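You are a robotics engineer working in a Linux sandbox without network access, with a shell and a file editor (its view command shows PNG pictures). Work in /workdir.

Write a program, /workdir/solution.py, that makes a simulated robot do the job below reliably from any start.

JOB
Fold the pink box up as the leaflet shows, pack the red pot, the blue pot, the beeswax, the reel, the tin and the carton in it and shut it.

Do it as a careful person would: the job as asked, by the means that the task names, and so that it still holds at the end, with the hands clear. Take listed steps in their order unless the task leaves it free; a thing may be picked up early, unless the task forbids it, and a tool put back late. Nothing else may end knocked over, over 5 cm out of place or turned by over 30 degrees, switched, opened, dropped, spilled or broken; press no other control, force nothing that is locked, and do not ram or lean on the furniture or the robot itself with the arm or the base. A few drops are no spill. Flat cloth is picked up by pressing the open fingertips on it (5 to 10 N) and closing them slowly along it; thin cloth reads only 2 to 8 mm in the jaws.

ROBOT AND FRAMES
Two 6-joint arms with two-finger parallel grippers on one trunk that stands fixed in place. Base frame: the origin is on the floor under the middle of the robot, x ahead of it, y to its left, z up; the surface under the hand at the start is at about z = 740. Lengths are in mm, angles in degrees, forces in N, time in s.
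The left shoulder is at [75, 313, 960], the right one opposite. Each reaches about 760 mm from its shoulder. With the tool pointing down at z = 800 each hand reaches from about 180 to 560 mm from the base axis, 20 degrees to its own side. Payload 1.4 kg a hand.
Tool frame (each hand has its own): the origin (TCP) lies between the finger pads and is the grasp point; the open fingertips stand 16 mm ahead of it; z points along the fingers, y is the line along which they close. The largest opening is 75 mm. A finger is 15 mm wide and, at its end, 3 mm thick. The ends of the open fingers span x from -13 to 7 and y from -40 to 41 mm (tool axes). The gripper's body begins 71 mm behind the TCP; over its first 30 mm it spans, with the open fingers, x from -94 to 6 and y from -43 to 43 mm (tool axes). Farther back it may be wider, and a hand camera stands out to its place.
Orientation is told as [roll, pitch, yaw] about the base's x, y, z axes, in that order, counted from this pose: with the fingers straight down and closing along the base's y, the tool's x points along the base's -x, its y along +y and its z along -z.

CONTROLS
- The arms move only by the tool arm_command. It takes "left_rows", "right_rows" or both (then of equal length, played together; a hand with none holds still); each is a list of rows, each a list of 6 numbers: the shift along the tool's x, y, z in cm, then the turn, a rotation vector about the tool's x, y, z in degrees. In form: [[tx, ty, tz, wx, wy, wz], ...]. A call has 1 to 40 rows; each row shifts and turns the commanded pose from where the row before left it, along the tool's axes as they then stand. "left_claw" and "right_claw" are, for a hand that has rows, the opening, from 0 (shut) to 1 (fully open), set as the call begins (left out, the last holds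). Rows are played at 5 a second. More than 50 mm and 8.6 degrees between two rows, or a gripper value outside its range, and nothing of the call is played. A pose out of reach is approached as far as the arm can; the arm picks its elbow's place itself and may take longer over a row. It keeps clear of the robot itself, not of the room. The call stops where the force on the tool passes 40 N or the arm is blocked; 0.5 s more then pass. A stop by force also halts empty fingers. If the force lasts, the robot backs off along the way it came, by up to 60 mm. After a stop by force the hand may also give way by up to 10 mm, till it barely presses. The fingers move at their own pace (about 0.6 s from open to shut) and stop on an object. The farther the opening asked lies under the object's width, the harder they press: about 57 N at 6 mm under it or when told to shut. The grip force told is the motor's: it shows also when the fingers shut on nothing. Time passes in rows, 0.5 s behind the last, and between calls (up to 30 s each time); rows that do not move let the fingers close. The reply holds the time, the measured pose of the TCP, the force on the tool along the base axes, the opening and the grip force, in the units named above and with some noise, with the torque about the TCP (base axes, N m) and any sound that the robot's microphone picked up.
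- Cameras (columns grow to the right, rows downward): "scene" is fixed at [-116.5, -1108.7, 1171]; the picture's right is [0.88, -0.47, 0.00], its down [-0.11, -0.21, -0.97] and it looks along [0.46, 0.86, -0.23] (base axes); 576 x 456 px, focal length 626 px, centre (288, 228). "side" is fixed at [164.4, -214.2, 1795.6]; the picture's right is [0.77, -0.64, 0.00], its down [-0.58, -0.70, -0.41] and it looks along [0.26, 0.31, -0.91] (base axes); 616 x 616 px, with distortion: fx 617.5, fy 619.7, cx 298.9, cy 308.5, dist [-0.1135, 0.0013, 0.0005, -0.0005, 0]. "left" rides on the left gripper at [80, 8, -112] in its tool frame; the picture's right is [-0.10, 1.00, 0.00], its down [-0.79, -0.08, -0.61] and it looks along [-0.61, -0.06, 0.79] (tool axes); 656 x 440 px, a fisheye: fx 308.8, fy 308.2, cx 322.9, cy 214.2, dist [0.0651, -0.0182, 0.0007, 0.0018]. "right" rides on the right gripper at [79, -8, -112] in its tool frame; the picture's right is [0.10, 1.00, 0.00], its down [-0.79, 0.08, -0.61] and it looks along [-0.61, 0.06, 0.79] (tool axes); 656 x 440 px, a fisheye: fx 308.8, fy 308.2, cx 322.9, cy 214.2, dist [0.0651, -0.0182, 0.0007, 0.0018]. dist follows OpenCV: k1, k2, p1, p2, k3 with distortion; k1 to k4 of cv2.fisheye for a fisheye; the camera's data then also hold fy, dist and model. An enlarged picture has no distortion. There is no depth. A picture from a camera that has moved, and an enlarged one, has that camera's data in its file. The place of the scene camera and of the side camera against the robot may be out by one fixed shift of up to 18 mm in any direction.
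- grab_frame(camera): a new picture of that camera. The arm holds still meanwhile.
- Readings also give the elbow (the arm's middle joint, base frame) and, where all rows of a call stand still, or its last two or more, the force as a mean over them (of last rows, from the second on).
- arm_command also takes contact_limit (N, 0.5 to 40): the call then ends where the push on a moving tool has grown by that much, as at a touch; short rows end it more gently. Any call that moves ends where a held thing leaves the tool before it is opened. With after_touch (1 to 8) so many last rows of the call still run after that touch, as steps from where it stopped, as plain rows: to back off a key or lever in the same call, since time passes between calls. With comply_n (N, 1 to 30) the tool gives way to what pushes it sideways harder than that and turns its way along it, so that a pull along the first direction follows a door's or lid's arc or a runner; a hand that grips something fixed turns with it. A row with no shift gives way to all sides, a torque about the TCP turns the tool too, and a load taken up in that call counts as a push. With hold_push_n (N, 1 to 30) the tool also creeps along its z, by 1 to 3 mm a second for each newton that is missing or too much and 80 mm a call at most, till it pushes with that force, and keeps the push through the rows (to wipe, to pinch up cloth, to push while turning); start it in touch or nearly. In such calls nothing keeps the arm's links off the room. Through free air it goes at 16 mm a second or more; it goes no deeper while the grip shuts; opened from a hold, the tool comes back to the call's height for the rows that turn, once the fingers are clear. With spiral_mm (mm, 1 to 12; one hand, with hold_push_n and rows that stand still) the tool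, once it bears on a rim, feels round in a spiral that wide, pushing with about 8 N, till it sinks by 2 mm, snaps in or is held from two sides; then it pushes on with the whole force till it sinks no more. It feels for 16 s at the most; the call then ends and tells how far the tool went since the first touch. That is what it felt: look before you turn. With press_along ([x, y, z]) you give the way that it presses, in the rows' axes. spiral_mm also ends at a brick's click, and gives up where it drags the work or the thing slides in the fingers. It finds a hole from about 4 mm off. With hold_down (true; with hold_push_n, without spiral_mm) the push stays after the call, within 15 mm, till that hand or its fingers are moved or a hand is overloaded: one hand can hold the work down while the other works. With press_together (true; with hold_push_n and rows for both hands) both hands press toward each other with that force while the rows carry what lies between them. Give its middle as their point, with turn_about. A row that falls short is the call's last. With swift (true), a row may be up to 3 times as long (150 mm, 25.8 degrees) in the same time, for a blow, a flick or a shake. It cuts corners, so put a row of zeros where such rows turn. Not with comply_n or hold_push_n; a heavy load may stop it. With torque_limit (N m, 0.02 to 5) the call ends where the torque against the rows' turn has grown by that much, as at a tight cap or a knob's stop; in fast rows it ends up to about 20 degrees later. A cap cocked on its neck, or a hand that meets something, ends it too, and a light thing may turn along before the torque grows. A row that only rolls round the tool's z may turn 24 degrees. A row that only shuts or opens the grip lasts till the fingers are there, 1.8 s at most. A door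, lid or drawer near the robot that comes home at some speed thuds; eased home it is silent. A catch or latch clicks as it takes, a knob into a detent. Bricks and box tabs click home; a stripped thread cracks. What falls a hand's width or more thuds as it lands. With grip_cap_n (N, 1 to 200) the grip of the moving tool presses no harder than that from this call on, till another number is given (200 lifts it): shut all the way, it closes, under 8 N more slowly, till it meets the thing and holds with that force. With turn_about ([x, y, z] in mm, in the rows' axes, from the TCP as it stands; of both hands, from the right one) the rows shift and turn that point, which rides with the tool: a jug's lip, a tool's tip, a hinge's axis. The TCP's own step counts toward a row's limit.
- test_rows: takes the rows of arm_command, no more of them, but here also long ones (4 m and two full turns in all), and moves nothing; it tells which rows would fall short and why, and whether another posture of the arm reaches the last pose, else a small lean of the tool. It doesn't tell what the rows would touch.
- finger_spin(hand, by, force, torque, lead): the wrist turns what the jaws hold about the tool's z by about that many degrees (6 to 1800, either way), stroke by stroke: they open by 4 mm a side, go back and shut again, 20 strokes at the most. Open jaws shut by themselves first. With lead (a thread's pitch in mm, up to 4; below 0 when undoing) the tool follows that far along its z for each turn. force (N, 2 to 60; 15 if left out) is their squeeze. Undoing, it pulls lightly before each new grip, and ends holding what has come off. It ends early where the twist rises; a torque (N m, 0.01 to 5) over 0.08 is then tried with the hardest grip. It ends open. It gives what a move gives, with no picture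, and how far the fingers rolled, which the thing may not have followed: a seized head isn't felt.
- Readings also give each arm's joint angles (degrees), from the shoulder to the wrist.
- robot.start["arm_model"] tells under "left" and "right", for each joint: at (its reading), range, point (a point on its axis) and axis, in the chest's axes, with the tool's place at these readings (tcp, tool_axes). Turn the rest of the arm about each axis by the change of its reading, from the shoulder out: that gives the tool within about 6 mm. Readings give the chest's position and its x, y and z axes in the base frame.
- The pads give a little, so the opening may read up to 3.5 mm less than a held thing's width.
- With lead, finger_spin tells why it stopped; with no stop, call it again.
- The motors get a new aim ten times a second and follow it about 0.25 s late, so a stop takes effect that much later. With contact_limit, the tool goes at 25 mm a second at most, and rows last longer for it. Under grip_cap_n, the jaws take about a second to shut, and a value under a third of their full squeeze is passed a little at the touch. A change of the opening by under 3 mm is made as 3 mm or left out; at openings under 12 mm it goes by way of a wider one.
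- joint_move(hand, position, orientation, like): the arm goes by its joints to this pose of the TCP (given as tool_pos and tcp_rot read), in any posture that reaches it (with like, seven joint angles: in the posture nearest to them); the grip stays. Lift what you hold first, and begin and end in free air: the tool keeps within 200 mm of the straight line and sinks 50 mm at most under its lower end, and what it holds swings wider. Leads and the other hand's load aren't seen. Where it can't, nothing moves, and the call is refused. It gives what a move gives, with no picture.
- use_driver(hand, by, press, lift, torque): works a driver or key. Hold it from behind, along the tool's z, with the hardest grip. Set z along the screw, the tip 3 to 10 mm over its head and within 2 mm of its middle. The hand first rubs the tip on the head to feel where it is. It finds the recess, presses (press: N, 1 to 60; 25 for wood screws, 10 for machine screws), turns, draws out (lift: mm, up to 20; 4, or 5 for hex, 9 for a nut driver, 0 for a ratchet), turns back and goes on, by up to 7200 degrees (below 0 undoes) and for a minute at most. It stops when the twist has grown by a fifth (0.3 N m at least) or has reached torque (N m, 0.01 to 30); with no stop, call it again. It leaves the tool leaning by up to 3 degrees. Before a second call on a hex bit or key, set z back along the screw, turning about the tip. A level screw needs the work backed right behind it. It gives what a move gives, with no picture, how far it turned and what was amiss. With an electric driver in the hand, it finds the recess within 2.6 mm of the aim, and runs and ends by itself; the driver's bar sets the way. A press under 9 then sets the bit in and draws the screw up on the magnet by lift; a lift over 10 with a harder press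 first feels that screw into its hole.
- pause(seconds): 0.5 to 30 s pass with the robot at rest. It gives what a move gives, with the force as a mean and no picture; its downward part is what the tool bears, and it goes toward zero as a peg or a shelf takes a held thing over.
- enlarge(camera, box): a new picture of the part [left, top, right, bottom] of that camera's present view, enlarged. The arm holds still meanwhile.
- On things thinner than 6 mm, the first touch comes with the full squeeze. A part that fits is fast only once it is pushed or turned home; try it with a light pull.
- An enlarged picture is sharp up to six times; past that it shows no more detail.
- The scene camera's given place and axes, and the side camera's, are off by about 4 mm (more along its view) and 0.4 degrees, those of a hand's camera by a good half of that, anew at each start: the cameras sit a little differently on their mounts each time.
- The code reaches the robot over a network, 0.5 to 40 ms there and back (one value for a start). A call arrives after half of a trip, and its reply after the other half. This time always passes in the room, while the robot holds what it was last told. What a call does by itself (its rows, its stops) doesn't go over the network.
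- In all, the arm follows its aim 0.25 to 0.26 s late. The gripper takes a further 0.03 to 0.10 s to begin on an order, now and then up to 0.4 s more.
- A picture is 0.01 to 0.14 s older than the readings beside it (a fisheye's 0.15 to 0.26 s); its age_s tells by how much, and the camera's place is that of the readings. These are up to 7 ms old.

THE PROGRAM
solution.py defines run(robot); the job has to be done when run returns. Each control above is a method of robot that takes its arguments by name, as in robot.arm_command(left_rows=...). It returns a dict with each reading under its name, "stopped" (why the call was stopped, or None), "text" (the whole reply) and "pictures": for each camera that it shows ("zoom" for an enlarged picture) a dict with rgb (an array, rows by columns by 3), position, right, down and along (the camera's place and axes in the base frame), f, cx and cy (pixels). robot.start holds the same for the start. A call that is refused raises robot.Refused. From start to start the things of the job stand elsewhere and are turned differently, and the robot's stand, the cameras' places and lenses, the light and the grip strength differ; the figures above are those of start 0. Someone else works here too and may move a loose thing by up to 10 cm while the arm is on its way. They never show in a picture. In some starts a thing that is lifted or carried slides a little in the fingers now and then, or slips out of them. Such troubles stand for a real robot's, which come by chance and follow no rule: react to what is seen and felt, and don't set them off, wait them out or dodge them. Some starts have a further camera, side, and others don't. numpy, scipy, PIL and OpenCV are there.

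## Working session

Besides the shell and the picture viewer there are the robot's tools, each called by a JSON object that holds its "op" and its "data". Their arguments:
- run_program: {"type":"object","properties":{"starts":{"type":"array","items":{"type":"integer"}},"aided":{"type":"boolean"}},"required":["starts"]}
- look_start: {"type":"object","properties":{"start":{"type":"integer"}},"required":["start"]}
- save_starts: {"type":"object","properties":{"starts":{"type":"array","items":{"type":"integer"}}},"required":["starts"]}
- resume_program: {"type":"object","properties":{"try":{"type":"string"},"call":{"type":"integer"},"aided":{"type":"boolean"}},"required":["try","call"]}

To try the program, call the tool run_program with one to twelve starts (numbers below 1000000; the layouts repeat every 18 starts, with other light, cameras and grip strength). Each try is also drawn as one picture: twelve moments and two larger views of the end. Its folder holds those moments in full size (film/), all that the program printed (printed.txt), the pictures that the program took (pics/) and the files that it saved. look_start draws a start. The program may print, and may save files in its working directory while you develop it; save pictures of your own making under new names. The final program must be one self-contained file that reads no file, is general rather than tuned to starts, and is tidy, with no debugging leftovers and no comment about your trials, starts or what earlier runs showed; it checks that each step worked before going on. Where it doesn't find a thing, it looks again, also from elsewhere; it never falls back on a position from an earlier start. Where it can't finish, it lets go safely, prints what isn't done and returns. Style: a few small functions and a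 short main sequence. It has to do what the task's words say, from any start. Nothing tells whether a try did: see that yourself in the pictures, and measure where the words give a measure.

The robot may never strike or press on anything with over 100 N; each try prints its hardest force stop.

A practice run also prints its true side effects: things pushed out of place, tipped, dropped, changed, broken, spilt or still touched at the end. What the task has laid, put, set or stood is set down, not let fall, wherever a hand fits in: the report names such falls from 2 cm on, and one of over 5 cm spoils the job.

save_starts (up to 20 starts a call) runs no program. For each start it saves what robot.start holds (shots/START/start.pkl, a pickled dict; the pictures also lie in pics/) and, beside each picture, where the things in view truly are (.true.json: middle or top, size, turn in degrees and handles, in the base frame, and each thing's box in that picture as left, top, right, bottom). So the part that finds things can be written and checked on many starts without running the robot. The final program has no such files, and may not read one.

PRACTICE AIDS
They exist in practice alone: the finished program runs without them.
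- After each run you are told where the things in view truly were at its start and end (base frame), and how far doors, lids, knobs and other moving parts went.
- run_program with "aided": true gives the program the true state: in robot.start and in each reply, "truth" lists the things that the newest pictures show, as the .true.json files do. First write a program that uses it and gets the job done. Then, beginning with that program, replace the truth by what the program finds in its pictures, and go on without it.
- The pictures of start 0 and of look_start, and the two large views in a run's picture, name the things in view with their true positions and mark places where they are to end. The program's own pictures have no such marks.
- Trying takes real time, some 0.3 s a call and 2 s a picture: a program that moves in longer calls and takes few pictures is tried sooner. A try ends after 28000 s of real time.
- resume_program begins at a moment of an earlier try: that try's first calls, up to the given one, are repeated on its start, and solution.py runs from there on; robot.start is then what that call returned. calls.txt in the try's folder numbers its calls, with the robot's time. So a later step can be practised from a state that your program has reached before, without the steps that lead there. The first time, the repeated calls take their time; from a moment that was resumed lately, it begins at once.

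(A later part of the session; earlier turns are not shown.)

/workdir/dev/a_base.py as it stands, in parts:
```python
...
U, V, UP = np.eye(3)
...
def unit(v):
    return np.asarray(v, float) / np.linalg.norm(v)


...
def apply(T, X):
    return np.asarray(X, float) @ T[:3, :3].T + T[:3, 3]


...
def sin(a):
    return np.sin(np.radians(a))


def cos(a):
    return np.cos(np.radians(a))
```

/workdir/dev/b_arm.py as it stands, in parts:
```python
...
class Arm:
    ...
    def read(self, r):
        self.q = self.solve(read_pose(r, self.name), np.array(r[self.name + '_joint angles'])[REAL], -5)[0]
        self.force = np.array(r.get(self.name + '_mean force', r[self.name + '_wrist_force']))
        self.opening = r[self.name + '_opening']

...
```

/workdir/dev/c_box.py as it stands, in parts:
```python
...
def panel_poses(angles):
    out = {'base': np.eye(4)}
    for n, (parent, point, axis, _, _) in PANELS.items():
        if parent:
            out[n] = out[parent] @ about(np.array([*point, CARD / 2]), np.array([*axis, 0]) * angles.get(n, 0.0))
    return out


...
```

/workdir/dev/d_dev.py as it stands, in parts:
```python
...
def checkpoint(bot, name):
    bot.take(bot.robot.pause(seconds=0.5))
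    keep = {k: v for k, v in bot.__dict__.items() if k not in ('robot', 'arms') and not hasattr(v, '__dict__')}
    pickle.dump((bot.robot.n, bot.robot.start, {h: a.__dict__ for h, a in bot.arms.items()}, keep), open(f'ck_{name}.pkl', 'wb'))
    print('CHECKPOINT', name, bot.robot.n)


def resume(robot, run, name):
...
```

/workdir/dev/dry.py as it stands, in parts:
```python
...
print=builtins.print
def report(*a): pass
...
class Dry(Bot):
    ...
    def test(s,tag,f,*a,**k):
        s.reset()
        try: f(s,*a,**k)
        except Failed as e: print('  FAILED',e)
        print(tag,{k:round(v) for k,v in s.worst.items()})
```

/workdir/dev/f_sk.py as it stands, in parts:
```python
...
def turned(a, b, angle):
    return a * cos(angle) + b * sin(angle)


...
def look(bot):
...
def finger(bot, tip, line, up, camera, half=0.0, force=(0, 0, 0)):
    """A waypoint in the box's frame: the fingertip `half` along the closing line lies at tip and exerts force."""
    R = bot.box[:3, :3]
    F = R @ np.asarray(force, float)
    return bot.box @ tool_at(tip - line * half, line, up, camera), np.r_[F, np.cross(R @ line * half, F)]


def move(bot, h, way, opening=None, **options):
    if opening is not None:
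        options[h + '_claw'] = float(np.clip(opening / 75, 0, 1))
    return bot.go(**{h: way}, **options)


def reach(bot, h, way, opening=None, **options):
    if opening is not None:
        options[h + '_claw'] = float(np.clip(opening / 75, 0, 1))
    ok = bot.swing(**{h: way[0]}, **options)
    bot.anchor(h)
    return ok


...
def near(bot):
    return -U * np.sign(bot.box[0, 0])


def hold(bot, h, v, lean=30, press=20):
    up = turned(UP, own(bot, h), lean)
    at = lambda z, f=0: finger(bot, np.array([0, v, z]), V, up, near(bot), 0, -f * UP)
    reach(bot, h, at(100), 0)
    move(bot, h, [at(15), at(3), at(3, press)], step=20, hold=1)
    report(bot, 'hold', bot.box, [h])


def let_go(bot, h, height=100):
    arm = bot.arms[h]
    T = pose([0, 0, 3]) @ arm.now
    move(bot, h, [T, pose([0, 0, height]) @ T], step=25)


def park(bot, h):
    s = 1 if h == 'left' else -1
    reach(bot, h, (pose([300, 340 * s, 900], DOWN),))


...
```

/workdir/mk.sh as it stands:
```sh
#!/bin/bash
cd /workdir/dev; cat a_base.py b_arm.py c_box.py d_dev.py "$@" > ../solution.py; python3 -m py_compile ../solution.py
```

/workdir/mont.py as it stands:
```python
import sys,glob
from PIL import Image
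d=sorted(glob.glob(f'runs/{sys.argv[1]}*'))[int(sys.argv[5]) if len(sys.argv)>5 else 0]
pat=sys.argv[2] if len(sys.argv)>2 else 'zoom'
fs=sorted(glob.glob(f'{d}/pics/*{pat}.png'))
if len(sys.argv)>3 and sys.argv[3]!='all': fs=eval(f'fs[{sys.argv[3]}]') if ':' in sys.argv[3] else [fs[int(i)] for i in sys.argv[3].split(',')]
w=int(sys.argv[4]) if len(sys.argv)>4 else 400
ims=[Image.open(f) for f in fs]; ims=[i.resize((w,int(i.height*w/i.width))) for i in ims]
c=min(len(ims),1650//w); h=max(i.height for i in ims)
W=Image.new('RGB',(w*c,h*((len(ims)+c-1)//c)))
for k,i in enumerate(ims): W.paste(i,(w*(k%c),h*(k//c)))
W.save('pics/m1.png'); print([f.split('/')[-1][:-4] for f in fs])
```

```bash
cd /workdir; cut -c1-150 runs/026_start7/log.txt | head -170
```

```text
hold l (-5,117,-5) d(-5,5,-8) F(-1,-1,-22) o0 | [368, -54, 741, 0] {}
   look t=291 (368.0, -54.0, 741.0, 0.0, 0) top=1 fear+=1 side+=82 fear-=1 side-=82 bear+=1 bear-=1
pinched 1 r (81,-118,37) d(0,2,5) F(1,1,-2) o2 | [368, -54, 741, 0] {}
turned 90 r (41,-79,43) d(2,-0,6) F(-1,1,-2) o2 | [368, -54, 742, 0] {'fear+': 90}
turned 155 r (64,-42,40) d(1,-1,5) F(-2,-0,-1) o2 | [368, -54, 742, 0] {'fear+': 155}
turned 87 r (41,-80,44) d(1,1,6) F(2,1,-1) o2 | [368, -54, 742, 0] {'fear+': 88}
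   look t=310 (368.0, -54.0, 741.0, 0.0, 0) top=1 fear+=80 side+=82 fear-=1 side-=82 bear+=1 bear-=1
pinched 1 r (-78,-119,33) d(1,1,1) F(0,-1,-1) o2 | [368, -54, 741, 0] {}
turned 90 r (-39,-78,39) d(0,1,2) F(3,1,1) o2 | [368, -54, 742, 0] {'fear-': 88}
turned 155 r (-62,-38,36) d(1,3,2) F(-2,-2,2) o2 | [368, -54, 742, 0] {'fear-': 154}
turned 87 r (-39,-80,40) d(1,1,3) F(-3,-3,2) o2 | [368, -54, 742, 0] {'fear-': 87}
hold r (-3,-115,-3) d(-3,-3,-6) F(0,2,-19) o0 | [368, -54, 741, 0] {'fear-': 79}
   look t=344 (368.0, -54.0, 741.0, 0.0, 0) top=1 fear+=80 side+=82 fear-=79 side-=82 bear+=1 bear-=1
pinched 1 l (77,123,29) d(-3,3,-3) F(1,-1,-1) o2 | [368, -54, 741, 0] {}
turned 90 l (36,82,35) d(-3,3,-2) F(-3,1,-1) o2 | [368, -54, 742, 0] {'bear+': 90}
turned 155 l (61,44,33) d(-2,2,-1) F(-4,1,-0) o2 | [368, -54, 742, 0] {'bear+': 154}
turned 87 l (36,82,37) d(-4,1,-1) F(-0,0,0) o2 | [368, -54, 742, 0] {'bear+': 87}
   look t=363 (368.0, -54.0, 742.0, 0.0, 0) top=1 fear+=80 side+=82 fear-=79 side-=82 bear+=80 bear-=1
pinched 21 l (-67,117,33) d(-0,-1,-1) F(1,-1,-1) o2 | [367, -53, 742, 1] {'bear-': 22}
turned 90 l (-40,77,36) d(1,-2,-2) F(2,-1,1) o2 | [367, -53, 741, 1] {'bear-': 89}
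turned 155 l (-65,35,33) d(-1,-6,-1) F(-1,7,-1) o2 | [367, -53, 741, 0] {'bear-': 155}
turned 87 l (-38,79,37) d(2,-2,-1) F(-3,3,2) o2 | [367, -53, 742, 0] {'bear-': 88}
   look t=388 (367.0, -53.0, 742.0, 0.0, 0) top=1 fear+=80 side+=82 fear-=79 side-=81 bear+=80 bear-=1
CHECKPOINT ears 260
```

```bash
cd /workdir; cat >> dev/f_sk.py <<'E'


def raise_front(bot, h, camera):
    """Lift the front by its edge, stand the front wall up and bend the inner wall over it."""
    def at(x, z, f=(0, 0), lean=40):
        return finger(bot, np.array([0, -81.5 - x, z]), turned(V, UP, lean), turned(UP, -V, lean), camera, 1.5, [0, f[0], f[1]])
    def edge(t):
        return at(101 * cos(t), 0.5 + 101 * sin(t), (3.5 * cos(t) + 1.5 * sin(t), 1.5 * cos(t) - 3.5 * sin(t)))
    def inner(t):
        return at(1.5 - 42 * sin(t), 51 + 42 * cos(t), (4 * cos(t) + 1.5 * sin(t), -4 * sin(t)), 40 - t / 4)
    reach(bot, h, at(115, 60), 0, grip_cap_n=200)
    move(bot, h, [at(112, 8), at(110, 0, (0, -3)), at(101, 0, (4, -2))], step=10, hold=1)
    report(bot, 'edge', bot.box, [h])
    for t in (8, 22):
        move(bot, h, edge(t), step=4)
        report(bot, f'edge {t}', bot.box, [h])
    for w in (at(55, 40, (2, 2)), at(20, 39, (4, 2)), at(1.5, 42, (6, 0)), at(1.5, 90, (3, 0)), inner(35), inner(70), inner(100)):
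        move(bot, h, w, step=8)
        report(bot, 'front', bot.box, [h])
    move(bot, h, [inner(60), at(10, 100), at(50, 115)], step=12)
    report(bot, 'front rest', bot.box, [h])


def roll_front(bot, h, camera):
    """With one finger behind the front wall, press the inner wall down and squeeze its tabs into the slots."""
    def at(a, b, f=(0, 0)):
        A, B = (np.array([0, -81.5 + p[0], p[1]]) for p in (a, b))
        line = unit(A - B)
        return finger(bot, (A + B) / 2, line, np.cross(U, line), camera, 0, [0, *f]), np.linalg.norm(A - B)
    def on(front, total, r=38):
        T = panel_poses({'front': front, 'top': total / 2, 'inner': total / 2})['inner']
        return apply(T, [0, -135.5 - r, 0])[1:] + [81.5, 0]
    front, total = bot.angles['front'], bot.angles['top'] + bot.angles['inner']
    pair = lambda a, f=(0, 0): at(a, a - [39, 39], f)
    first = on(front, total)
    reach(bot, h, pair(first + [-15, 40])[0], 55, grip_cap_n=200)
    move(bot, h, [pair(first - [10, 0])[0], pair(first, (2, 0))[0]], step=15)
    report(bot, 'touch', bot.box, [h])
    for a, f in ((on(70, total + 10), (3, 0)), (on(90, 65), (3, -3))):
        move(bot, h, pair(a, f)[0], step=8)
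        report(bot, 'up', bot.box, [h])
    for t in (80, 100, 120, 140):
        way, w = at(on(90, t, 38 if t < 130 else 36), (-1.5, 20), (6, -3))
        move(bot, h, way, w, turn=4, hold=1)
        report(bot, f'roll {t} w={w:.0f}', bot.box, [h])
    for w in (20, 9):
        move(bot, h, at((w - 1.5, 17), (-1.5, 17), (5, 0))[0], w if w > 10 else 0, hold=4)
        report(bot, f'squeeze {w}', bot.box, [h])
        print([v for k, v in bot.reply.items() if 'sound' in k])
    snap(bot, bot.box, 'scene', 110, (0, -60, 30))
    move(bot, h, at((7.5, 17), (-1.5, 17))[0], 30, hold=2)
    move(bot, h, at((7.5, 90), (-1.5, 90))[0], step=15)
    report(bot, 'open', bot.box, [h])


def fold_front(bot):
    park(bot, bot.front)
    hold(bot, bot.back, 20, 20)
    raise_front(bot, bot.front, near(bot))
    look(bot)
    checkpoint(bot, 'raised')
    roll_front(bot, bot.front, near(bot))
    park(bot, bot.front)
    let_go(bot, bot.back)
    look(bot)
    snap(bot, bot.box, 'side', 110)
E
cat > dev/e7.py <<'E'
def run(robot):
    bot = resume(robot, '026', 'ears')
    fold_front(bot)
    checkpoint(bot, 'front')
E
./mk.sh f_sk.py e7.py; cat > /tmp/t2.py <<'E'
exec(open('/workdir/dev/dry.py').read())
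def snap(*a): pass
for box in ((368,-54,0),(390,-30,8),(380,-10,-8)):
  b=Dry(7,box,**{'side+':82,'side-':82})
  hold(b,'left',20,20)
  b.test(f'{box}',raise_front,'right',near(b))
  b.angles.update(front=46,top=22,inner=22)
  b.test(f'{box}',roll_front,'right',near(b))
E
python3 /tmp/t2.py | grep -v '^\[\]'
```

```text
(368, -54, 0) {'margin': 17, 'plate': 87, 'hands': 45, 'off': 20, 'rows': 74}
(368, -54, 0) {'margin': 35, 'plate': 87, 'hands': 39, 'off': 28, 'rows': 42}
(390, -30, 8) {'margin': 15, 'plate': 117, 'hands': 45, 'off': 23, 'rows': 75}
(390, -30, 8) {'margin': 29, 'plate': 118, 'hands': 39, 'off': 28, 'rows': 42}
(380, -10, -8) {'margin': 18, 'plate': 58, 'hands': 45, 'off': 22, 'rows': 76}
(380, -10, -8) {'margin': 32, 'plate': 65, 'hands': 39, 'off': 33, 'rows': 42}
```

{"op": "resume_program", "data": {"try": "026_start7", "call": 260, "aided": true}}

```text
start 7: the program ran to its end; ended at 449 s after 41 calls; force stops 0; side effects: none; picture: runs/027_start7/film.png
truly, at the start (base frame, mm): pink box middle [412.0, -73.0, 741.0], turned 14.0 degrees; red pot middle [551.0, 137.0, 751.0], turned 111.0 degrees; pink box inside top [412.0, -72.0, 743.0], turned 14.0 degrees; blue pot middle [646.0, 150.0, 751.0], turned 173.0 degrees; beeswax middle [608.0, -199.0, 749.0], turned 101.0 degrees; reel middle [554.0, 213.0, 750.0], turned -159.0 degrees; tin middle [645.0, -263.0, 749.0], turned -57.0 degrees; carton middle [617.0, -20.0, 750.0], turned -153.0 degrees; teal peg bar middle [436.0, -628.0, 753.0], turned -87.0 degrees; pink box left lid wing middle [275.0, 109.0, 741.0], turned to 0.0 degrees (shut 90.0, open 0.0); pink box lid middle [363.0, 127.0, 741.0], turned to 0.0 degrees (shut 90.0, open 0.0);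 pink peg bar middle [486.0, -632.0, 753.0], turned 88.0 degrees; pink box lid flap middle [341.0, 220.0, 741.0], turned to 0.0 degrees (shut 90.0, open 0.0); pink box right lid wing middle [451.0, 152.0, 741.0], turned to 0.0 degrees (shut 90.0, open 0.0); pink box left back ear middle [290.0, 5.0, 741.0], turned to 0.0 degrees (shut 90.0, open 0.0); pink peg bar middle [536.0, -628.0, 753.0], turned -89.0 degrees
truly, at the end (base frame, mm): pink box middle [367.0, -51.0, 741.0], turned 0.0 degrees; red pot middle [551.0, 137.0, 751.0], turned 111.0 degrees; pink box inside top [367.0, -50.0, 743.0], turned 0.0 degrees; blue pot middle [646.0, 150.0, 751.0], turned 173.0 degrees; beeswax middle [608.0, -199.0, 749.0], turned 101.0 degrees; reel middle [554.0, 213.0, 750.0], turned -159.0 degrees; tin middle [645.0, -263.0, 749.0], turned -57.0 degrees; carton middle [617.0, -20.0, 750.0], turned -153.0 degrees; pink box left back ear middle [311.0, 31.0, 771.0], turned to 79.8 degrees (shut 90.0, open 0.0); pink box right back ear middle [422.0, 32.0, 770.0], turned to 79.4 degrees (shut 90.0, open 0.0); pink box left side middle [285.0, -52.0, 765.0], turned to 77.9 degrees (shut 90.0, open 0.0); pink box right side middle [448.0, -51.0, 765.0], turned to 78.5 degrees (shut 90.0, open 0.0); pink box back wall middle [366.0, 55.0, 742.0], turned to 0.1 degrees (shut 90.0, open 0.0); pink box left front ear middle [314.0, -135.0, 771.0], turned to 79.3 degrees (shut 90.0, open 0.0); pink box right front ear middle [420.0, -134.0, 771.0], turned to 80.2 degrees (shut 90.0, open 0.0); pink box front wall middle [367.0, -148.0, 760.0], turned to 50.8 degrees (shut 90.0, open 0.0)
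truly, parts that move: pink box left lid wing turns from 90 (shut) to 0 (open) degrees: 0 at the start, 0 to 0.2 on the way, 0.2 at the end; pink box lid turns from 90 (shut) to 0 (open) degrees: 0 at the start, 0 to 0.2 on the way, 0.1 at the end; pink box lid flap turns from 90 (shut) to 0 (open) degrees: 0 at the start, 0 to 0.1 on the way, 0.1 at the end; pink box right lid wing turns from 90 (shut) to 0 (open) degrees: 0 at the start, 0 to 0.3 on the way, 0.3 at the end; pink box left back ear turns from 90 (shut) to 0 (open) degrees: 0 at the start, 0 to 155 on the way, 79.8 at the end; pink box left side turns from 90 (shut) to 0 (open) degrees: 82.6 at the start, 77.9 to 82.6 on the way, 77.9 at the end; pink box left front ear turns from 90 (shut) to 0 (open) degrees: 0.8 at the start, 0.3 to 153.5 on the way, 79.3 at the end; pink box front wall turns from 90 (shut) to 0 (open) degrees: 0.1 at the start, -0.1 to 92.7 on the way, 50.8 at the end
```

```bash
cd /workdir; cut -c1-170 runs/027_start7/log.txt | head -170; python3 mont.py 027 zoom all 700
```

```text
hold l (-5,23,-2) d(-5,3,-5) F(-0,0,-20) o0 | [367, -53, 741, 0] {'bear-': 80}
edge r (1,-188,-2) d(1,-4,-1) F(-0,8,-2) o0 | [367, -53, 741, 0] {'bear-': 80}
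edge 8 r (-6,-165,25) d(-6,17,11) F(-1,1,2) o0 | [367, -53, 741, 0] {'bear-': 80}
edge 22 r (-3,-161,48) d(-3,15,10) F(-0,1,1) o0 | [367, -53, 741, 0] {'bear-': 80}
front r (3,-126,53) d(3,12,14) F(-3,2,1) o0 | [367, -53, 741, 0] {'bear-': 80}
front r (3,-86,56) d(4,17,18) F(-3,1,1) o0 | [367, -53, 741, 0] {'bear-': 80}
front r (0,-64,56) d(0,20,15) F(1,0,1) o0 | [367, -53, 741, 0] {'bear-': 80}
front r (0,-70,101) d(0,14,12) F(-0,-0,2) o0 | [367, -53, 741, 0] {'bear-': 80}
front r (2,-48,95) d(2,13,10) F(2,2,1) o0 | [367, -53, 741, 0] {'bear-': 80}
front r (0,-39,63) d(0,5,-1) F(2,1,0) o0 | [367, -53, 741, 0] {'bear-': 80}
front r (-0,-45,40) d(-0,-2,-4) F(3,2,0) o0 | [367, -53, 741, 0] {'bear-': 80}
front rest r (2,-129,121) d(2,3,6) F(0,0,1) o0 | [367, -53, 741, 0] {'bear-': 80}
   look t=420 (367.0, -53.0, 741.0, 0.0, 0) top=1 fear+=80 side+=82 fear-=79 side-=81 bear+=79 bear-=80
CHECKPOINT raised 280
touch r (6,-200,16) d(6,-7,35) F(3,13,-16) o54 | [367, -53, 741, 0] {}
up r (2,-124,74) d(2,3,4) F(-0,3,0) o55 | [367, -53, 741, 0] {'inner': 7, 'top': 9, 'front': 38}
up r (1,-72,46) d(1,-8,-7) F(-2,5,-2) o55 | [367, -53, 741, 0] {'front': 74, 'fear-': 85, 'fear+': 86}
roll 80 w=60 r (0,-65,39) d(0,-4,-2) F(0,6,-4) o60 | [367, -53, 741, 0] {'front': 79, 'fear-': 87, 'fear+': 87}
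roll 100 w=52 r (0,-60,35) d(1,1,1) F(0,5,1) o52 | [367, -53, 741, 0] {'front': 90, 'fear-': 90, 'fear+': 90}
roll 120 w=43 r (0,-60,29) d(0,3,2) F(2,6,-1) o44 | [367, -53, 741, 0] {'front': 90, 'fear-': 90, 'fear+': 90}
roll 140 w=32 r (-0,-64,24) d(-0,3,1) F(3,6,-1) o32 | [367, -52, 741, 0] {'top': 4, 'front': 91, 'inner': 4, 'fear-': 91, 'fear+': 91}
squeeze 20 r (-0,-68,22) d(-0,5,5) F(3,6,-0) o20 | [367, -52, 741, 0] {'top': 8, 'front': 93, 'inner': 7, 'fear-': 102, 'fear+': 103}
[]
squeeze 9 r (0,-77,25) d(0,2,8) F(-3,3,-1) o2 | [367, -52, 741, 0] {'front': 91, 'inner': 2, 'fear-': 95, 'fear+': 95}
[]
open r (1,-80,93) d(1,-2,3) F(0,-0,1) o30 | [367, -52, 741, 0] {'inner': 3, 'top': 3, 'front': 80, 'side-': 78, 'side+': 78}
   look t=448 (367.0, -51.0, 741.0, 0.0, 0) front=51 top=1 fear+=80 side+=78 fear-=79 side-=78 bear+=79 bear-=80
CHECKPOINT front 301
['335_zoom', '345_zoom']
```

View /workdir/pics/m1.png

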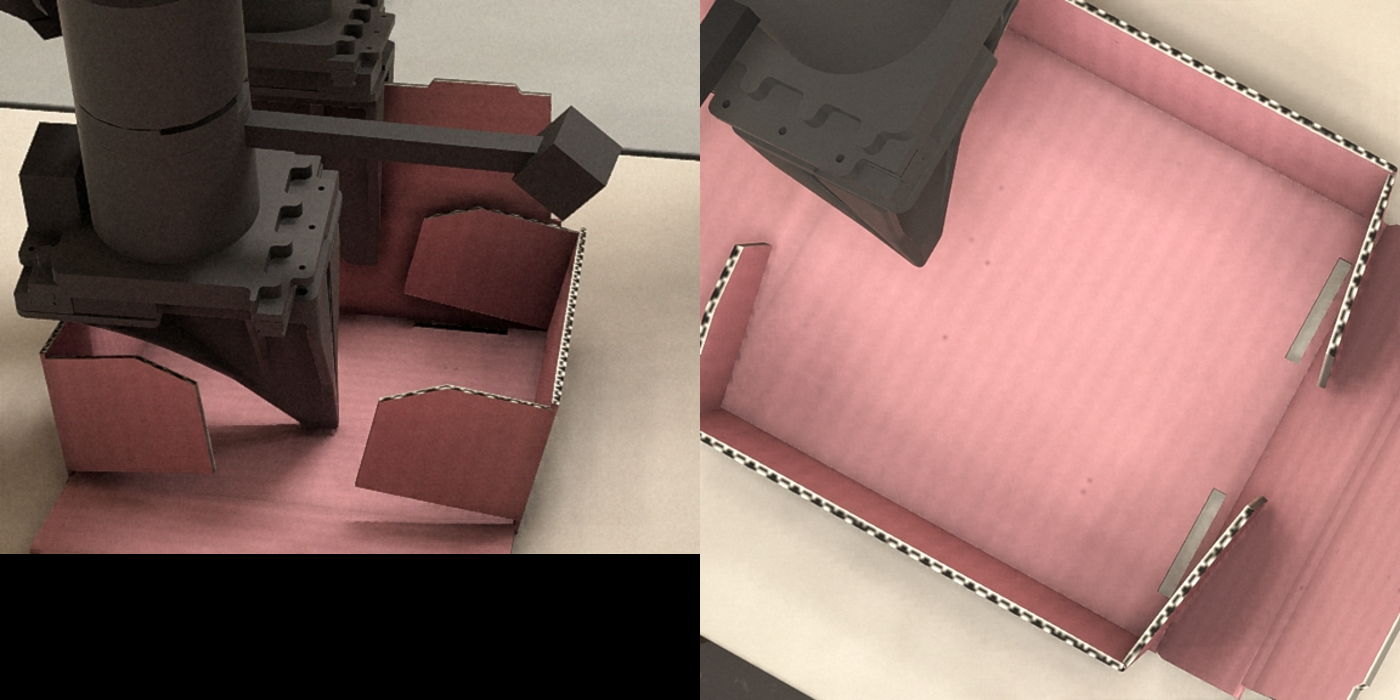

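```bash
cd /workdir; python3 - <<'E'
s=open('dev/f_sk.py').read()
i=s.index('def raise_front('); j=s.index('def roll_front(')
s=s[:i]+'''def raise_front(bot, h, camera, lean=42):
    """Lift the front by its edge with the lower finger and stand the front wall up."""
    def at(x, z, f=(0, 0)):
        return finger(bot, np.array([0, -81.5 - x, z]), turned(V, UP, lean), turned(UP, -V, lean), camera, -37.5, [0, f[0], f[1]])
    def edge(t):
        return at(101 * cos(t), 0.5 + 101 * sin(t), (5 * cos(t) + 1.5 * sin(t), 1.5 * cos(t) - 5 * sin(t)))
    reach(bot, h, at(115, 60), 75, grip_cap_n=200)
    move(bot, h, [at(112, 8), at(110, 1, (0, -4)), at(101, 1, (6, -3))], step=10, hold=1)
    report(bot, 'edge', bot.box, [h])
    for t in (8, 20):
        move(bot, h, edge(t), step=4)
        report(bot, f'edge {t}', bot.box, [h])
    for w in (at(55, 38, (2, 2)), at(20, 39, (4, 2)), at(1.5, 40, (7, 0))):
        move(bot, h, w, step=8)
        report(bot, 'front', bot.box, [h])
    move(bot, h, [at(35, 45), at(125, 60)], step=12)
    report(bot, 'front rest', bot.box, [h])


'''+s[j:]
s=s.replace('''    reach(bot, h, pair(first + [-15, 40])[0], 55, grip_cap_n=200)
    move(bot, h, [pair(first - [10, 0])[0], pair(first, (2, 0))[0]], step=15)
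''','''    reach(bot, h, pair(first + [-45, 20])[0], 55, grip_cap_n=200)
    move(bot, h, [pair(first - [30, 0])[0], pair(first, (2, 0))[0]], step=15)
''')
s=s.replace("for a, f in ((on(70, total + 10), (3, 0)), (on(90, 65), (3, -3))):","for a, f in ((on(70, total + 5), (2, 1)), (on(90, total + 15), (3, 0)), (on(90, 40), (4, -1)), (on(90, 65), (4, -3))):")
open('dev/f_sk.py','w').write(s)
E
./mk.sh f_sk.py e7.py; sed -i 's/front=46,top=22,inner=22/front=50/' /tmp/t2.py; python3 /tmp/t2.py | grep -v '^\[\]'
```

```text
(368, -54, 0) {'margin': 16, 'plate': 86, 'hands': 36, 'off': 26, 'rows': 61}
(368, -54, 0) {'margin': 35, 'plate': 87, 'hands': 39, 'off': 28, 'rows': 46}
(390, -30, 8) {'margin': 15, 'plate': 129, 'hands': 36, 'off': 29, 'rows': 61}
(390, -30, 8) {'margin': 25, 'plate': 118, 'hands': 39, 'off': 28, 'rows': 46}
(380, -10, -8) {'margin': 18, 'plate': 61, 'hands': 36, 'off': 30, 'rows': 62}
(380, -10, -8) {'margin': 32, 'plate': 58, 'hands': 39, 'off': 33, 'rows': 46}
```

{"op": "resume_program", "data": {"try": "026_start7", "call": 260, "aided": true}}

```text
start 7: the program ran to its end; ended at 444 s after 40 calls; force stops 1, the hardest at 40 N; side effects: none; picture: runs/028_start7/film.png
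truly, at the start (base frame, mm): pink box middle [412.0, -73.0, 741.0], turned 14.0 degrees; red pot middle [551.0, 137.0, 751.0], turned 111.0 degrees; pink box inside top [412.0, -72.0, 743.0], turned 14.0 degrees; blue pot middle [646.0, 150.0, 751.0], turned 173.0 degrees; beeswax middle [608.0, -199.0, 749.0], turned 101.0 degrees; reel middle [554.0, 213.0, 750.0], turned -159.0 degrees; tin middle [645.0, -263.0, 749.0], turned -57.0 degrees; carton middle [617.0, -20.0, 750.0], turned -153.0 degrees; teal peg bar middle [436.0, -628.0, 753.0], turned -87.0 degrees; pink box left lid wing middle [275.0, 109.0, 741.0], turned to 0.0 degrees (shut 90.0, open 0.0); pink box lid middle [363.0, 127.0, 741.0], turned to 0.0 degrees (shut 90.0, open 0.0); pink peg bar middle [486.0, -632.0, 753.0], turned 88.0 degrees; pink box lid flap middle [341.0, 220.0, 741.0], turned to 0.0 degrees (shut 90.0, open 0.0); pink box right lid wing middle [451.0, 152.0, 741.0], turned to 0.0 degrees (shut 90.0, open 0.0); pink box left back ear middle [290.0, 5.0, 741.0], turned to 0.0 degrees (shut 90.0, open 0.0); pink peg bar middle [536.0, -628.0, 753.0], turned -89.0 degrees
truly, at the end (base frame, mm): pink box middle [368.0, -54.0, 741.0], turned 1.0 degrees; red pot middle [551.0, 137.0, 751.0], turned 111.0 degrees; pink box inside top [368.0, -53.0, 743.0], turned 1.0 degrees; blue pot middle [646.0, 150.0, 751.0], turned 173.0 degrees; beeswax middle [608.0, -199.0, 749.0], turned 101.0 degrees; reel middle [554.0, 213.0, 750.0], turned -159.0 degrees; tin middle [645.0, -263.0, 749.0], turned -57.0 degrees; carton middle [617.0, -20.0, 750.0], turned -153.0 degrees; pink box left back ear middle [313.0, 28.0, 769.0], turned to 79.9 degrees (shut 90.0, open 0.0);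 pink box right back ear middle [425.0, 30.0, 772.0], turned to 79.4 degrees (shut 90.0, open 0.0); pink box left side middle [288.0, -55.0, 765.0], turned to 80.9 degrees (shut 90.0, open 0.0); pink box right side middle [452.0, -53.0, 765.0], turned to 73.5 degrees (shut 90.0, open 0.0); pink box back wall middle [367.0, 52.0, 741.0], turned to 0.0 degrees (shut 90.0, open 0.0); pink box left front ear middle [317.0, -139.0, 770.0], turned to 79.2 degrees (shut 90.0, open 0.0); pink box right front ear middle [425.0, -137.0, 773.0], turned to 79.6 degrees (shut 90.0, open 0.0); pink box front wall middle [370.0, -160.0, 742.0], turned to 0.1 degrees (shut 90.0, open 0.0)
truly, parts that move: pink box left lid wing turns from 90 (shut) to 0 (open) degrees: 0 at the start, 0 to 0.2 on the way, 0.2 at the end; pink box lid turns from 90 (shut) to 0 (open) degrees: 0 at the start, 0 to 0.1 on the way, 0.1 at the end; pink box lid flap turns from 90 (shut) to 0 (open) degrees: 0 at the start, 0 to 0.1 on the way, 0.1 at the end; pink box right lid wing turns from 90 (shut) to 0 (open) degrees: 0 at the start, 0 to 0 on the way, 0 at the end; pink box left back ear turns from 90 (shut) to 0 (open) degrees: 0 at the start, 0 to 79.9 on the way, 79.9 at the end; pink box left front ear turns from 90 (shut) to 0 (open) degrees: 79.2 at the start, 79.2 to 79.2 on the way, 79.2 at the end; pink box right front ear turns from 90 (shut) to 0 (open) degrees: 80.1 at the start, 79.6 to 118.3 on the way, 79.6 at the end; pink box front wall turns from 90 (shut) to 0 (open) degrees: 0 at the start, 0 to 0.1 on the way, 0.1 at the end
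```

```bash
cd /workdir; cut -c1-170 runs/028_start7/log.txt | head -170; python3 mont.py 028 zoom all 600
```

```text
hold l (-5,24,-2) d(-5,4,-5) F(-2,-0,-21) o0 | [367, -53, 741, 0] {'bear-': 80}
edge r (-1,-157,24) d(-1,-2,-2) F(-2,9,-2) o75 | [367, -53, 741, 0] {'bear-': 80}
edge 8 r (-4,-135,54) d(-4,19,14) F(1,1,0) o75 | [367, -53, 741, 0] {'bear-': 80}
edge 20 r (-1,-131,73) d(-1,18,13) F(0,-0,1) o75 | [367, -53, 741, 0] {'bear-': 80}
front r (2,-97,78) d(2,12,15) F(-2,1,1) o75 | [367, -53, 741, 0] {'bear-': 80}
front r (0,-58,83) d(0,15,19) F(0,0,0) o75 | [367, -53, 741, 0] {'bear-': 80}
front r (-0,-33,85) d(-0,22,20) F(-0,0,-1) o75 | [367, -53, 741, 0] {'bear-': 80}
front rest r (2,-175,89) d(2,3,4) F(4,-3,-0) o75 | [367, -53, 741, 0] {'bear-': 80}
   look t=415 (367.0, -53.0, 741.0, 0.0, 0) top=1 inner=1 fear+=80 side+=82 fear-=79 side-=81 bear+=79 bear-=80
CHECKPOINT raised 276
touch r (10,-221,16) d(10,-28,34) F(4,19,-20) o55 | [367, -53, 741, 0] {}
   stop: stopped in row 3 (right hand): the force on the tool passed its limit at 40 N (the readings are from after the stop); the commanded pose is now the measured one 
up r (9,-219,18) d(0,0,0) F(-0,1,-0) o55 | [367, -54, 741, 0] {}
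up r (-1,-82,76) d(-0,8,4) F(-1,0,1) o55 | [367, -54, 741, 0] {}
up r (-3,-66,66) d(-3,10,-0) F(0,0,-1) o55 | [367, -54, 741, 0] {}
up r (-4,-57,46) d(-4,7,-7) F(-1,-0,-0) o55 | [367, -54, 741, 0] {}
roll 80 w=60 r (-6,-52,36) d(-5,10,-5) F(0,0,-1) o60 | [367, -54, 741, 0] {}
roll 100 w=52 r (-2,-46,36) d(-2,15,1) F(-1,1,1) o52 | [367, -54, 741, 0] {'fear+': 87, 'side+': 74}
roll 120 w=43 r (3,-40,32) d(3,23,5) F(3,1,-1) o43 | [367, -54, 741, 0] {'fear+': 98, 'side+': 70}
roll 140 w=32 r (4,-41,23) d(4,27,0) F(-1,0,0) o32 | [367, -54, 741, 0] {'fear+': 105, 'side+': 70}
squeeze 20 r (7,-45,21) d(7,28,4) F(2,2,-0) o20 | [367, -54, 741, 0] {'fear+': 110, 'side+': 70}
[]
squeeze 9 r (8,-49,20) d(8,30,3) F(-2,-2,0) o0 | [367, -54, 741, 0] {'fear+': 118, 'side+': 70}
[]
open r (1,-78,89) d(1,1,-1) F(0,-0,0) o30 | [368, -54, 741, 1] {'side+': 74}
   look t=443 (368.0, -54.0, 741.0, 1.0, 0) top=1 inner=1 fear+=80 side+=74 fear-=79 side-=81 bear+=79 bear-=80
CHECKPOINT front 300
['334_zoom', '345_zoom']
```

View /workdir/pics/m1.png

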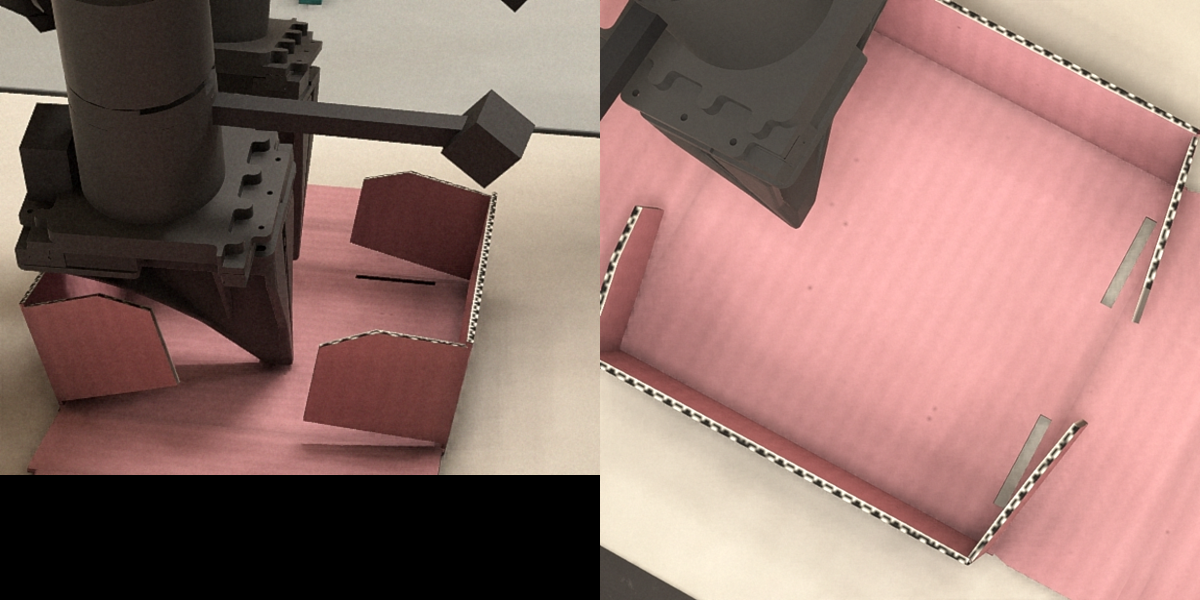

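```bash
cd /workdir; cat > dev/e7.py <<'E'
def run(robot):
    bot = resume(robot, '026', 'ears')
    park(bot, bot.front)
    hold(bot, bot.back, 20, 20, 22)
    h = bot.front
    look(bot)
    for lean, S, down in ((0, 5, 8), (0, 8, 8), (10, 5, 8), (10, 8, 8), (20, 5, 8), (20, 8, 8), (30, 5, 8), (30, 8, 8), (42, 8, 8), (42, 8, 16), (20, 3, 8), (10, 3, 8)):
        def at(x, z, f=(0, 0)):
            return finger(bot, np.array([0, -81.5 - x, z]), turned(V, UP, lean), turned(UP, -V, lean), near(bot), -37.5, [0, f[0], f[1]])
        reach(bot, h, at(112, 25), 75)
        move(bot, h, [at(110, 6), at(109, 1, (0, -down)), at(101, 1, (S + 0.3 * down, -down)), at(101, 1, (S, 0))], step=10, hold=1)
        report(bot, f'{lean} {S} {down}', bot.box, [h])
        move(bot, h, at(100, 12, (S, 1.5)), step=4)
        report(bot, '     up', bot.box, [h])
        move(bot, h, [at(101, 6), at(115, 6), at(115, 25)], step=10)
        look(bot)
E
./mk.sh f_sk.py e7.py
```

```text
(no output)
```

{"op": "resume_program", "data": {"try": "026_start7", "call": 260, "aided": true}}

```text
start 7: the program ran to its end; ended at 513 s after 104 calls; force stops 1, the hardest at 40 N; side effects: kit box is still touched; picture: runs/029_start7/film.png
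truly, at the start (base frame, mm): pink box middle [412.0, -73.0, 741.0], turned 14.0 degrees; red pot middle [551.0, 137.0, 751.0], turned 111.0 degrees; pink box inside top [412.0, -72.0, 743.0], turned 14.0 degrees; blue pot middle [646.0, 150.0, 751.0], turned 173.0 degrees; beeswax middle [608.0, -199.0, 749.0], turned 101.0 degrees; reel middle [554.0, 213.0, 750.0], turned -159.0 degrees; tin middle [645.0, -263.0, 749.0], turned -57.0 degrees; carton middle [617.0, -20.0, 750.0], turned -153.0 degrees; teal peg bar middle [436.0, -628.0, 753.0], turned -87.0 degrees; pink box left lid wing middle [275.0, 109.0, 741.0], turned to 0.0 degrees (shut 90.0, open 0.0); pink box lid middle [363.0, 127.0, 741.0], turned to 0.0 degrees (shut 90.0, open 0.0); pink peg bar middle [486.0, -632.0, 753.0], turned 88.0 degrees; pink box lid flap middle [341.0, 220.0, 741.0], turned to 0.0 degrees (shut 90.0, open 0.0); pink box right lid wing middle [451.0, 152.0, 741.0], turned to 0.0 degrees (shut 90.0, open 0.0); pink box left back ear middle [290.0, 5.0, 741.0], turned to 0.0 degrees (shut 90.0, open 0.0); pink peg bar middle [536.0, -628.0, 753.0], turned -89.0 degrees
truly, at the end (base frame, mm): pink box middle [367.0, -50.0, 741.0], turned 1.0 degrees; red pot middle [551.0, 137.0, 751.0], turned 111.0 degrees; pink box inside top [367.0, -48.0, 743.0], turned 1.0 degrees; blue pot middle [646.0, 150.0, 751.0], turned 173.0 degrees; beeswax middle [608.0, -199.0, 749.0], turned 101.0 degrees; reel middle [554.0, 213.0, 750.0], turned -159.0 degrees; tin middle [645.0, -263.0, 749.0], turned -57.0 degrees; carton middle [617.0, -20.0, 750.0], turned -153.0 degrees; pink box inner wall middle [370.0, -210.0, 751.0], turned to 1.3 degrees (shut 90.0, open 0.0); pink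 box wall top middle [369.0, -183.0, 747.0], turned to 1.3 degrees (shut 90.0, open 0.0); pink box front wall middle [369.0, -156.0, 744.0], turned to 6.0 degrees (shut 90.0, open 0.0); pink box left back ear middle [312.0, 32.0, 769.0], turned to 79.8 degrees (shut 90.0, open 0.0); pink box right back ear middle [420.0, 34.0, 769.0], turned to 79.3 degrees (shut 90.0, open 0.0); pink box back wall middle [365.0, 56.0, 741.0], turned to 0.0 degrees (shut 90.0, open 0.0); pink box left side middle [287.0, -51.0, 765.0], turned to 80.9 degrees (shut 90.0, open 0.0); pink box right side middle [447.0, -49.0, 765.0], turned to 81.4 degrees (shut 90.0, open 0.0)
truly, parts that move: pink box left lid wing turns from 90 (shut) to 0 (open) degrees: 0 at the start, 0 to 0.2 on the way, 0.2 at the end; pink box lid turns from 90 (shut) to 0 (open) degrees: 0 at the start, 0 to 0.1 on the way, 0.1 at the end; pink box lid flap turns from 90 (shut) to 0 (open) degrees: 0 at the start, 0 to 0.1 on the way, 0.1 at the end; pink box right lid wing turns from 90 (shut) to 0 (open) degrees: 0 at the start, 0 to 0 on the way, 0 at the end; pink box left back ear turns from 90 (shut) to 0 (open) degrees: 0 at the start, 0 to 79.9 on the way, 79.8 at the end; pink box left front ear turns from 90 (shut) to 0 (open) degrees: 79.2 at the start, 79.1 to 79.2 on the way, 79.1 at the end; pink box right front ear turns from 90 (shut) to 0 (open) degrees: 80.1 at the start, 80 to 80.1 on the way, 80 at the end; pink box front wall turns from 90 (shut) to 0 (open) degrees: 0 at the start, 0 to 19.3 on the way, 6 at the end
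```

```bash
cd /workdir; sed -e 's/fear.*//' -e "s/'bear-': 80//" runs/029_start7/log.txt | cut -c1-170 | head -170
```

```text
hold l (-6,23,-2) d(-6,3,-5) F(-1,-1,-21) o0 | [367, -53, 741, 0] {}
   look t=399 (367.0, -53.0, 741.0, 0.0, 0) top=1 
0 5 8 r (1,-144,2) d(1,1,1) F(1,6,0) o75 | [367, -53, 741, 0] {}
     up r (1,-141,20) d(1,3,8) F(1,5,1) o75 | [367, -53, 741, 0] {'inner': 4, 'top': 5, 'front': 7}
   look t=409 (367.0, -53.0, 741.0, 0.0, 0) top=1 inner=1 
0 8 8 r (1,-142,3) d(1,3,2) F(2,8,-0) o75 | [367, -52, 741, 0] {}
     up r (1,-140,21) d(1,4,9) F(2,7,1) o75 | [367, -52, 741, 0] {'inner': 5, 'top': 6, 'front': 7}
   look t=418 (367.0, -52.0, 741.0, 0.0, 0) top=1 inner=1 
10 5 8 r (-2,-145,6) d(-2,1,-1) F(1,6,1) o75 | [367, -52, 741, 0] {}
     up r (-2,-143,26) d(-2,2,8) F(1,4,1) o75 | [367, -52, 741, 0] {'inner': 4, 'top': 5, 'front': 8}
   look t=427 (367.0, -52.0, 741.0, 0.0, 0) top=1 inner=1 
10 8 8 r (-4,-144,7) d(-3,2,-1) F(2,8,-1) o75 | [367, -52, 741, 0] {}
     up r (-3,-141,27) d(-3,3,9) F(1,8,1) o75 | [367, -52, 741, 0] {'inner': 6, 'top': 7, 'front': 7}
   look t=437 (367.0, -52.0, 741.0, 0.0, 0) top=1 inner=1 
20 5 8 r (-3,-147,12) d(-3,-0,-2) F(1,6,0) o75 | [367, -52, 741, 0] {}
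     up r (-3,-145,32) d(-3,1,7) F(1,6,2) o75 | [367, -52, 741, 0] {'inner': 4, 'top': 5, 'front': 8}
   look t=446 (367.0, -52.0, 741.0, 0.0, 0) top=1 inner=1 
20 8 8 r (-3,-146,12) d(-3,1,-2) F(0,8,-0) o75 | [367, -52, 741, 0] {}
     up r (-3,-143,35) d(-3,4,10) F(1,8,1) o75 | [367, -52, 741, 0] {'inner': 7, 'top': 8, 'front': 7}
   look t=455 (367.0, -51.0, 741.0, 0.0, 0) top=1 inner=1 
30 5 8 r (-2,-151,18) d(-2,-1,-2) F(-0,7,1) o75 | [367, -51, 741, 0] {}
     up r (-2,-149,38) d(-2,-0,8) F(-2,7,2) o75 | [367, -51, 741, 0] {'inner': 5, 'top': 6, 'front': 7}
   look t=464 (367.0, -51.0, 741.0, 0.0, 0) top=1 inner=1 
30 8 8 r (-2,-150,18) d(-2,-0,-1) F(-1,9,0) o75 | [367, -51, 741, 0] {}
     up r (-1,-146,39) d(-1,3,8) F(-0,7,0) o75 | [367, -51, 741, 0] {'inner': 7, 'top': 8, 'front': 7}
   look t=474 (367.0, -51.0, 741.0, 0.0, 0) top=1 inner=1 
42 8 8 r (-5,-135,32) d(-5,19,6) F(-0,4,2) o75 | [367, -51, 741, 0] {'inner': 5, 'top': 6, 'front': 10}
     up r (-5,-128,53) d(-5,25,16) F(-0,1,3) o75 | [367, -51, 741, 0] {'inner': 7, 'top': 8, 'front': 19}
   look t=484 (367.0, -51.0, 741.0, 0.0, 0) front=6 top=1 inner=1 
   stop: stopped in row 24 (right hand): the force on the tool passed its limit at 40 N (the readings are from after the stop); the commanded pose is now the measured one
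42 8 16 r (-1,-163,23) d(0,0,0) F(0,0,-1) o75 | [367, -52, 741, 0] {}
     up r (-3,-131,51) d(-3,23,14) F(0,2,1) o75 | [366, -50, 741, 0] {'inner': 6, 'top': 8, 'front': 18}
   look t=494 (366.0, -50.0, 741.0, 0.0, 0) front=6 top=1 inner=1 
20 3 8 r (-5,-145,12) d(-5,3,-1) F(2,2,-3) o75 | [366, -50, 741, 0] {}
     up r (-4,-142,27) d(-4,4,3) F(0,1,3) o75 | [367, -50, 741, 0] {'top': 3, 'front': 12}
   look t=504 (367.0, -50.0, 741.0, 1.0, 0) front=6 top=1 inner=1 
10 3 8 r (-4,-150,4) d(-4,-4,-3) F(-0,3,-2) o75 | [367, -50, 741, 1] {}
     up r (-3,-141,21) d(-3,4,2) F(-0,2,2) o75 | [367, -50, 741, 1] {'top': 3, 'front': 12}
   look t=512 (367.0, -50.0, 741.0, 1.0, 0) front=6 top=1 inner=1 
```

```bash
cd /workdir; python3 - <<'E'
s=open('dev/f_sk.py').read()
i=s.index('def raise_front('); j=s.index('def roll_front(')
s=s[:i]+'''def raise_front(bot, h, camera):
    """Lift the front by its edge with the lower finger and stand the front wall up."""
    def at(x, z, f=(0, 0), lean=42):
        return finger(bot, np.array([0, -81.5 - x, z]), turned(V, UP, lean), turned(UP, -V, lean), camera, -37.5, [0, f[0], f[1]])
    reach(bot, h, at(113, 60, lean=25), 75, grip_cap_n=200)
    move(bot, h, [at(112, 6, lean=25), at(111, 1, (0, -8), 25), at(101, 1, (8, -8), 25), at(101, 1, (6, 0), 25)], step=10, hold=1)
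    report(bot, 'edge', bot.box, [h])
    for w in (at(100, 12, (6, 1.5), 30), at(92, 30, (4, 1)), at(55, 38, (2, 2)), at(20, 39, (4, 2)), at(1.5, 40, (7, 0))):
        move(bot, h, w, step=6)
        report(bot, 'front', bot.box, [h])
    move(bot, h, [at(35, 45), at(125, 60)], step=12)
    report(bot, 'front rest', bot.box, [h])


'''+s[j:]
s=s.replace('''    look(bot)
    checkpoint(bot, 'raised')
''','''    look(bot)
    checkpoint(bot, 'raised')
    if bot.angles['front'] < 35:
        return
''')
open('dev/f_sk.py','w').write(s)
E
cat > dev/e7.py <<'E'
def run(robot):
    bot = resume(robot, '026', 'ears')
    fold_front(bot)
    checkpoint(bot, 'front')
E
./mk.sh f_sk.py e7.py;  python3 /tmp/t2.py | grep -v '^\[\]'
```

```text
(368, -54, 0) {'margin': 17, 'plate': 85, 'hands': 36, 'off': 27, 'rows': 72}
(368, -54, 0) {'margin': 35, 'plate': 87, 'hands': 39, 'off': 28, 'rows': 46}
(390, -30, 8) {'margin': 16, 'plate': 128, 'hands': 36, 'off': 34, 'rows': 72}
(390, -30, 8) {'margin': 25, 'plate': 118, 'hands': 39, 'off': 28, 'rows': 46}
(380, -10, -8) {'margin': 17, 'plate': 63, 'hands': 36, 'off': 30, 'rows': 73}
(380, -10, -8) {'margin': 32, 'plate': 58, 'hands': 39, 'off': 33, 'rows': 46}
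```

{"op": "resume_program", "data": {"try": "026_start7", "call": 260, "aided": true}}

```text
start 7: the program ran to its end; ended at 419 s after 17 calls; force stops 0; side effects: kit box is still touched; picture: runs/030_start7/film.png
truly, at the start (base frame, mm): pink box middle [412.0, -73.0, 741.0], turned 14.0 degrees; red pot middle [551.0, 137.0, 751.0], turned 111.0 degrees; pink box inside top [412.0, -72.0, 743.0], turned 14.0 degrees; blue pot middle [646.0, 150.0, 751.0], turned 173.0 degrees; beeswax middle [608.0, -199.0, 749.0], turned 101.0 degrees; reel middle [554.0, 213.0, 750.0], turned -159.0 degrees; tin middle [645.0, -263.0, 749.0], turned -57.0 degrees; carton middle [617.0, -20.0, 750.0], turned -153.0 degrees; teal peg bar middle [436.0, -628.0, 753.0], turned -87.0 degrees; pink box left lid wing middle [275.0, 109.0, 741.0], turned to 0.0 degrees (shut 90.0, open 0.0); pink box lid middle [363.0, 127.0, 741.0], turned to 0.0 degrees (shut 90.0, open 0.0); pink peg bar middle [486.0, -632.0, 753.0], turned 88.0 degrees; pink box lid flap middle [341.0, 220.0, 741.0], turned to 0.0 degrees (shut 90.0, open 0.0); pink box right lid wing middle [451.0, 152.0, 741.0], turned to 0.0 degrees (shut 90.0, open 0.0); pink box left back ear middle [290.0, 5.0, 741.0], turned to 0.0 degrees (shut 90.0, open 0.0); pink peg bar middle [536.0, -628.0, 753.0], turned -89.0 degrees
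truly, at the end (base frame, mm): pink box middle [367.0, -52.0, 741.0], turned 0.0 degrees; red pot middle [551.0, 137.0, 751.0], turned 111.0 degrees; pink box inside top [367.0, -50.0, 743.0], turned 0.0 degrees; blue pot middle [646.0, 150.0, 751.0], turned 173.0 degrees; beeswax middle [608.0, -199.0, 749.0], turned 101.0 degrees; reel middle [554.0, 213.0, 750.0], turned -159.0 degrees; tin middle [645.0, -263.0, 749.0], turned -57.0 degrees; carton middle [617.0, -20.0, 750.0], turned -153.0 degrees; pink box left back ear middle [313.0, 31.0, 769.0], turned to 79.9 degrees (shut 90.0, open 0.0); pink box right back ear middle [421.0, 32.0, 769.0], turned to 79.4 degrees (shut 90.0, open 0.0); pink box back wall middle [367.0, 54.0, 741.0], turned to 0.1 degrees (shut 90.0, open 0.0); pink box left side middle [287.0, -52.0, 765.0], turned to 80.9 degrees (shut 90.0, open 0.0); pink box right side middle [447.0, -51.0, 765.0], turned to 81.5 degrees (shut 90.0, open 0.0); pink box inner wall middle [368.0, -212.0, 742.0], turned to 0.4 degrees (shut 90.0, open 0.0); pink box wall top middle [368.0, -185.0, 742.0], turned to 0.2 degrees (shut 90.0, open 0.0); pink box left front ear middle [316.0, -136.0, 770.0], turned to 79.2 degrees (shut 90.0, open 0.0)
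truly, parts that move: pink box left lid wing turns from 90 (shut) to 0 (open) degrees: 0 at the start, 0 to 0.2 on the way, 0.2 at the end; pink box lid turns from 90 (shut) to 0 (open) degrees: 0 at the start, 0 to 0.1 on the way, 0.1 at the end; pink box lid flap turns from 90 (shut) to 0 (open) degrees: 0 at the start, 0 to 0.1 on the way, 0.1 at the end; pink box right lid wing turns from 90 (shut) to 0 (open) degrees: 0 at the start, 0 to 0 on the way, 0 at the end; pink box left back ear turns from 90 (shut) to 0 (open) degrees: 0 at the start, 0 to 79.9 on the way, 79.9 at the end; pink box left front ear turns from 90 (shut) to 0 (open) degrees: 79.2 at the start, 79.2 to 79.2 on the way, 79.2 at the end; pink box right front ear turns from 90 (shut) to 0 (open) degrees: 80.1 at the start, 80.1 to 80.1 on the way, 80.1 at the end; pink box front wall turns from 90 (shut) to 0 (open) degrees: 0 at the start, 0 to 5.5 on the way, -0 at the end
```

```bash
cd /workdir; sed -e "s/'bear-': 80//" runs/030_start7/log.txt | cut -c1-190 | head -170; python3 mont.py 030 zoom all 600
```

```text
hold l (-6,23,-2) d(-6,3,-5) F(-1,-1,-21) o0 | [367, -53, 741, 0] {}
edge r (-3,-148,15) d(-3,0,-2) F(1,7,-0) o75 | [367, -52, 741, 0] {}
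front r (-2,-148,36) d(-2,1,6) F(1,6,1) o75 | [367, -52, 741, 0] {'inner': 5, 'top': 5, 'front': 6, }
front r (-0,-129,69) d(-0,16,14) F(2,-2,-1) o75 | [367, -52, 741, 0] {}
front r (3,-98,78) d(3,11,15) F(-2,1,0) o75 | [367, -52, 741, 0] {}
front r (0,-58,83) d(0,16,19) F(1,0,0) o75 | [367, -52, 741, 0] {}
front r (-2,-33,85) d(-2,22,20) F(-1,0,0) o75 | [367, -52, 741, 0] {}
front rest r (2,-175,89) d(2,3,4) F(3,-3,-0) o75 | [367, -52, 741, 0] {}
   look t=417 (367.0, -52.0, 741.0, 0.0, 0) fear+=80 side+=82 fear-=79 side-=81 bear+=79 bear-=80
CHECKPOINT raised 276
CHECKPOINT front 277Traceback (most recent call last):
  File "/workdir/mont.py", line 9, in <module>
    c=min(len(ims),1650//w); h=max(i.height for i in ims)
                               ~~~^^^^^^^^^^^^^^^^^^^^^^^
ValueError: max() iterable argument is empty
```

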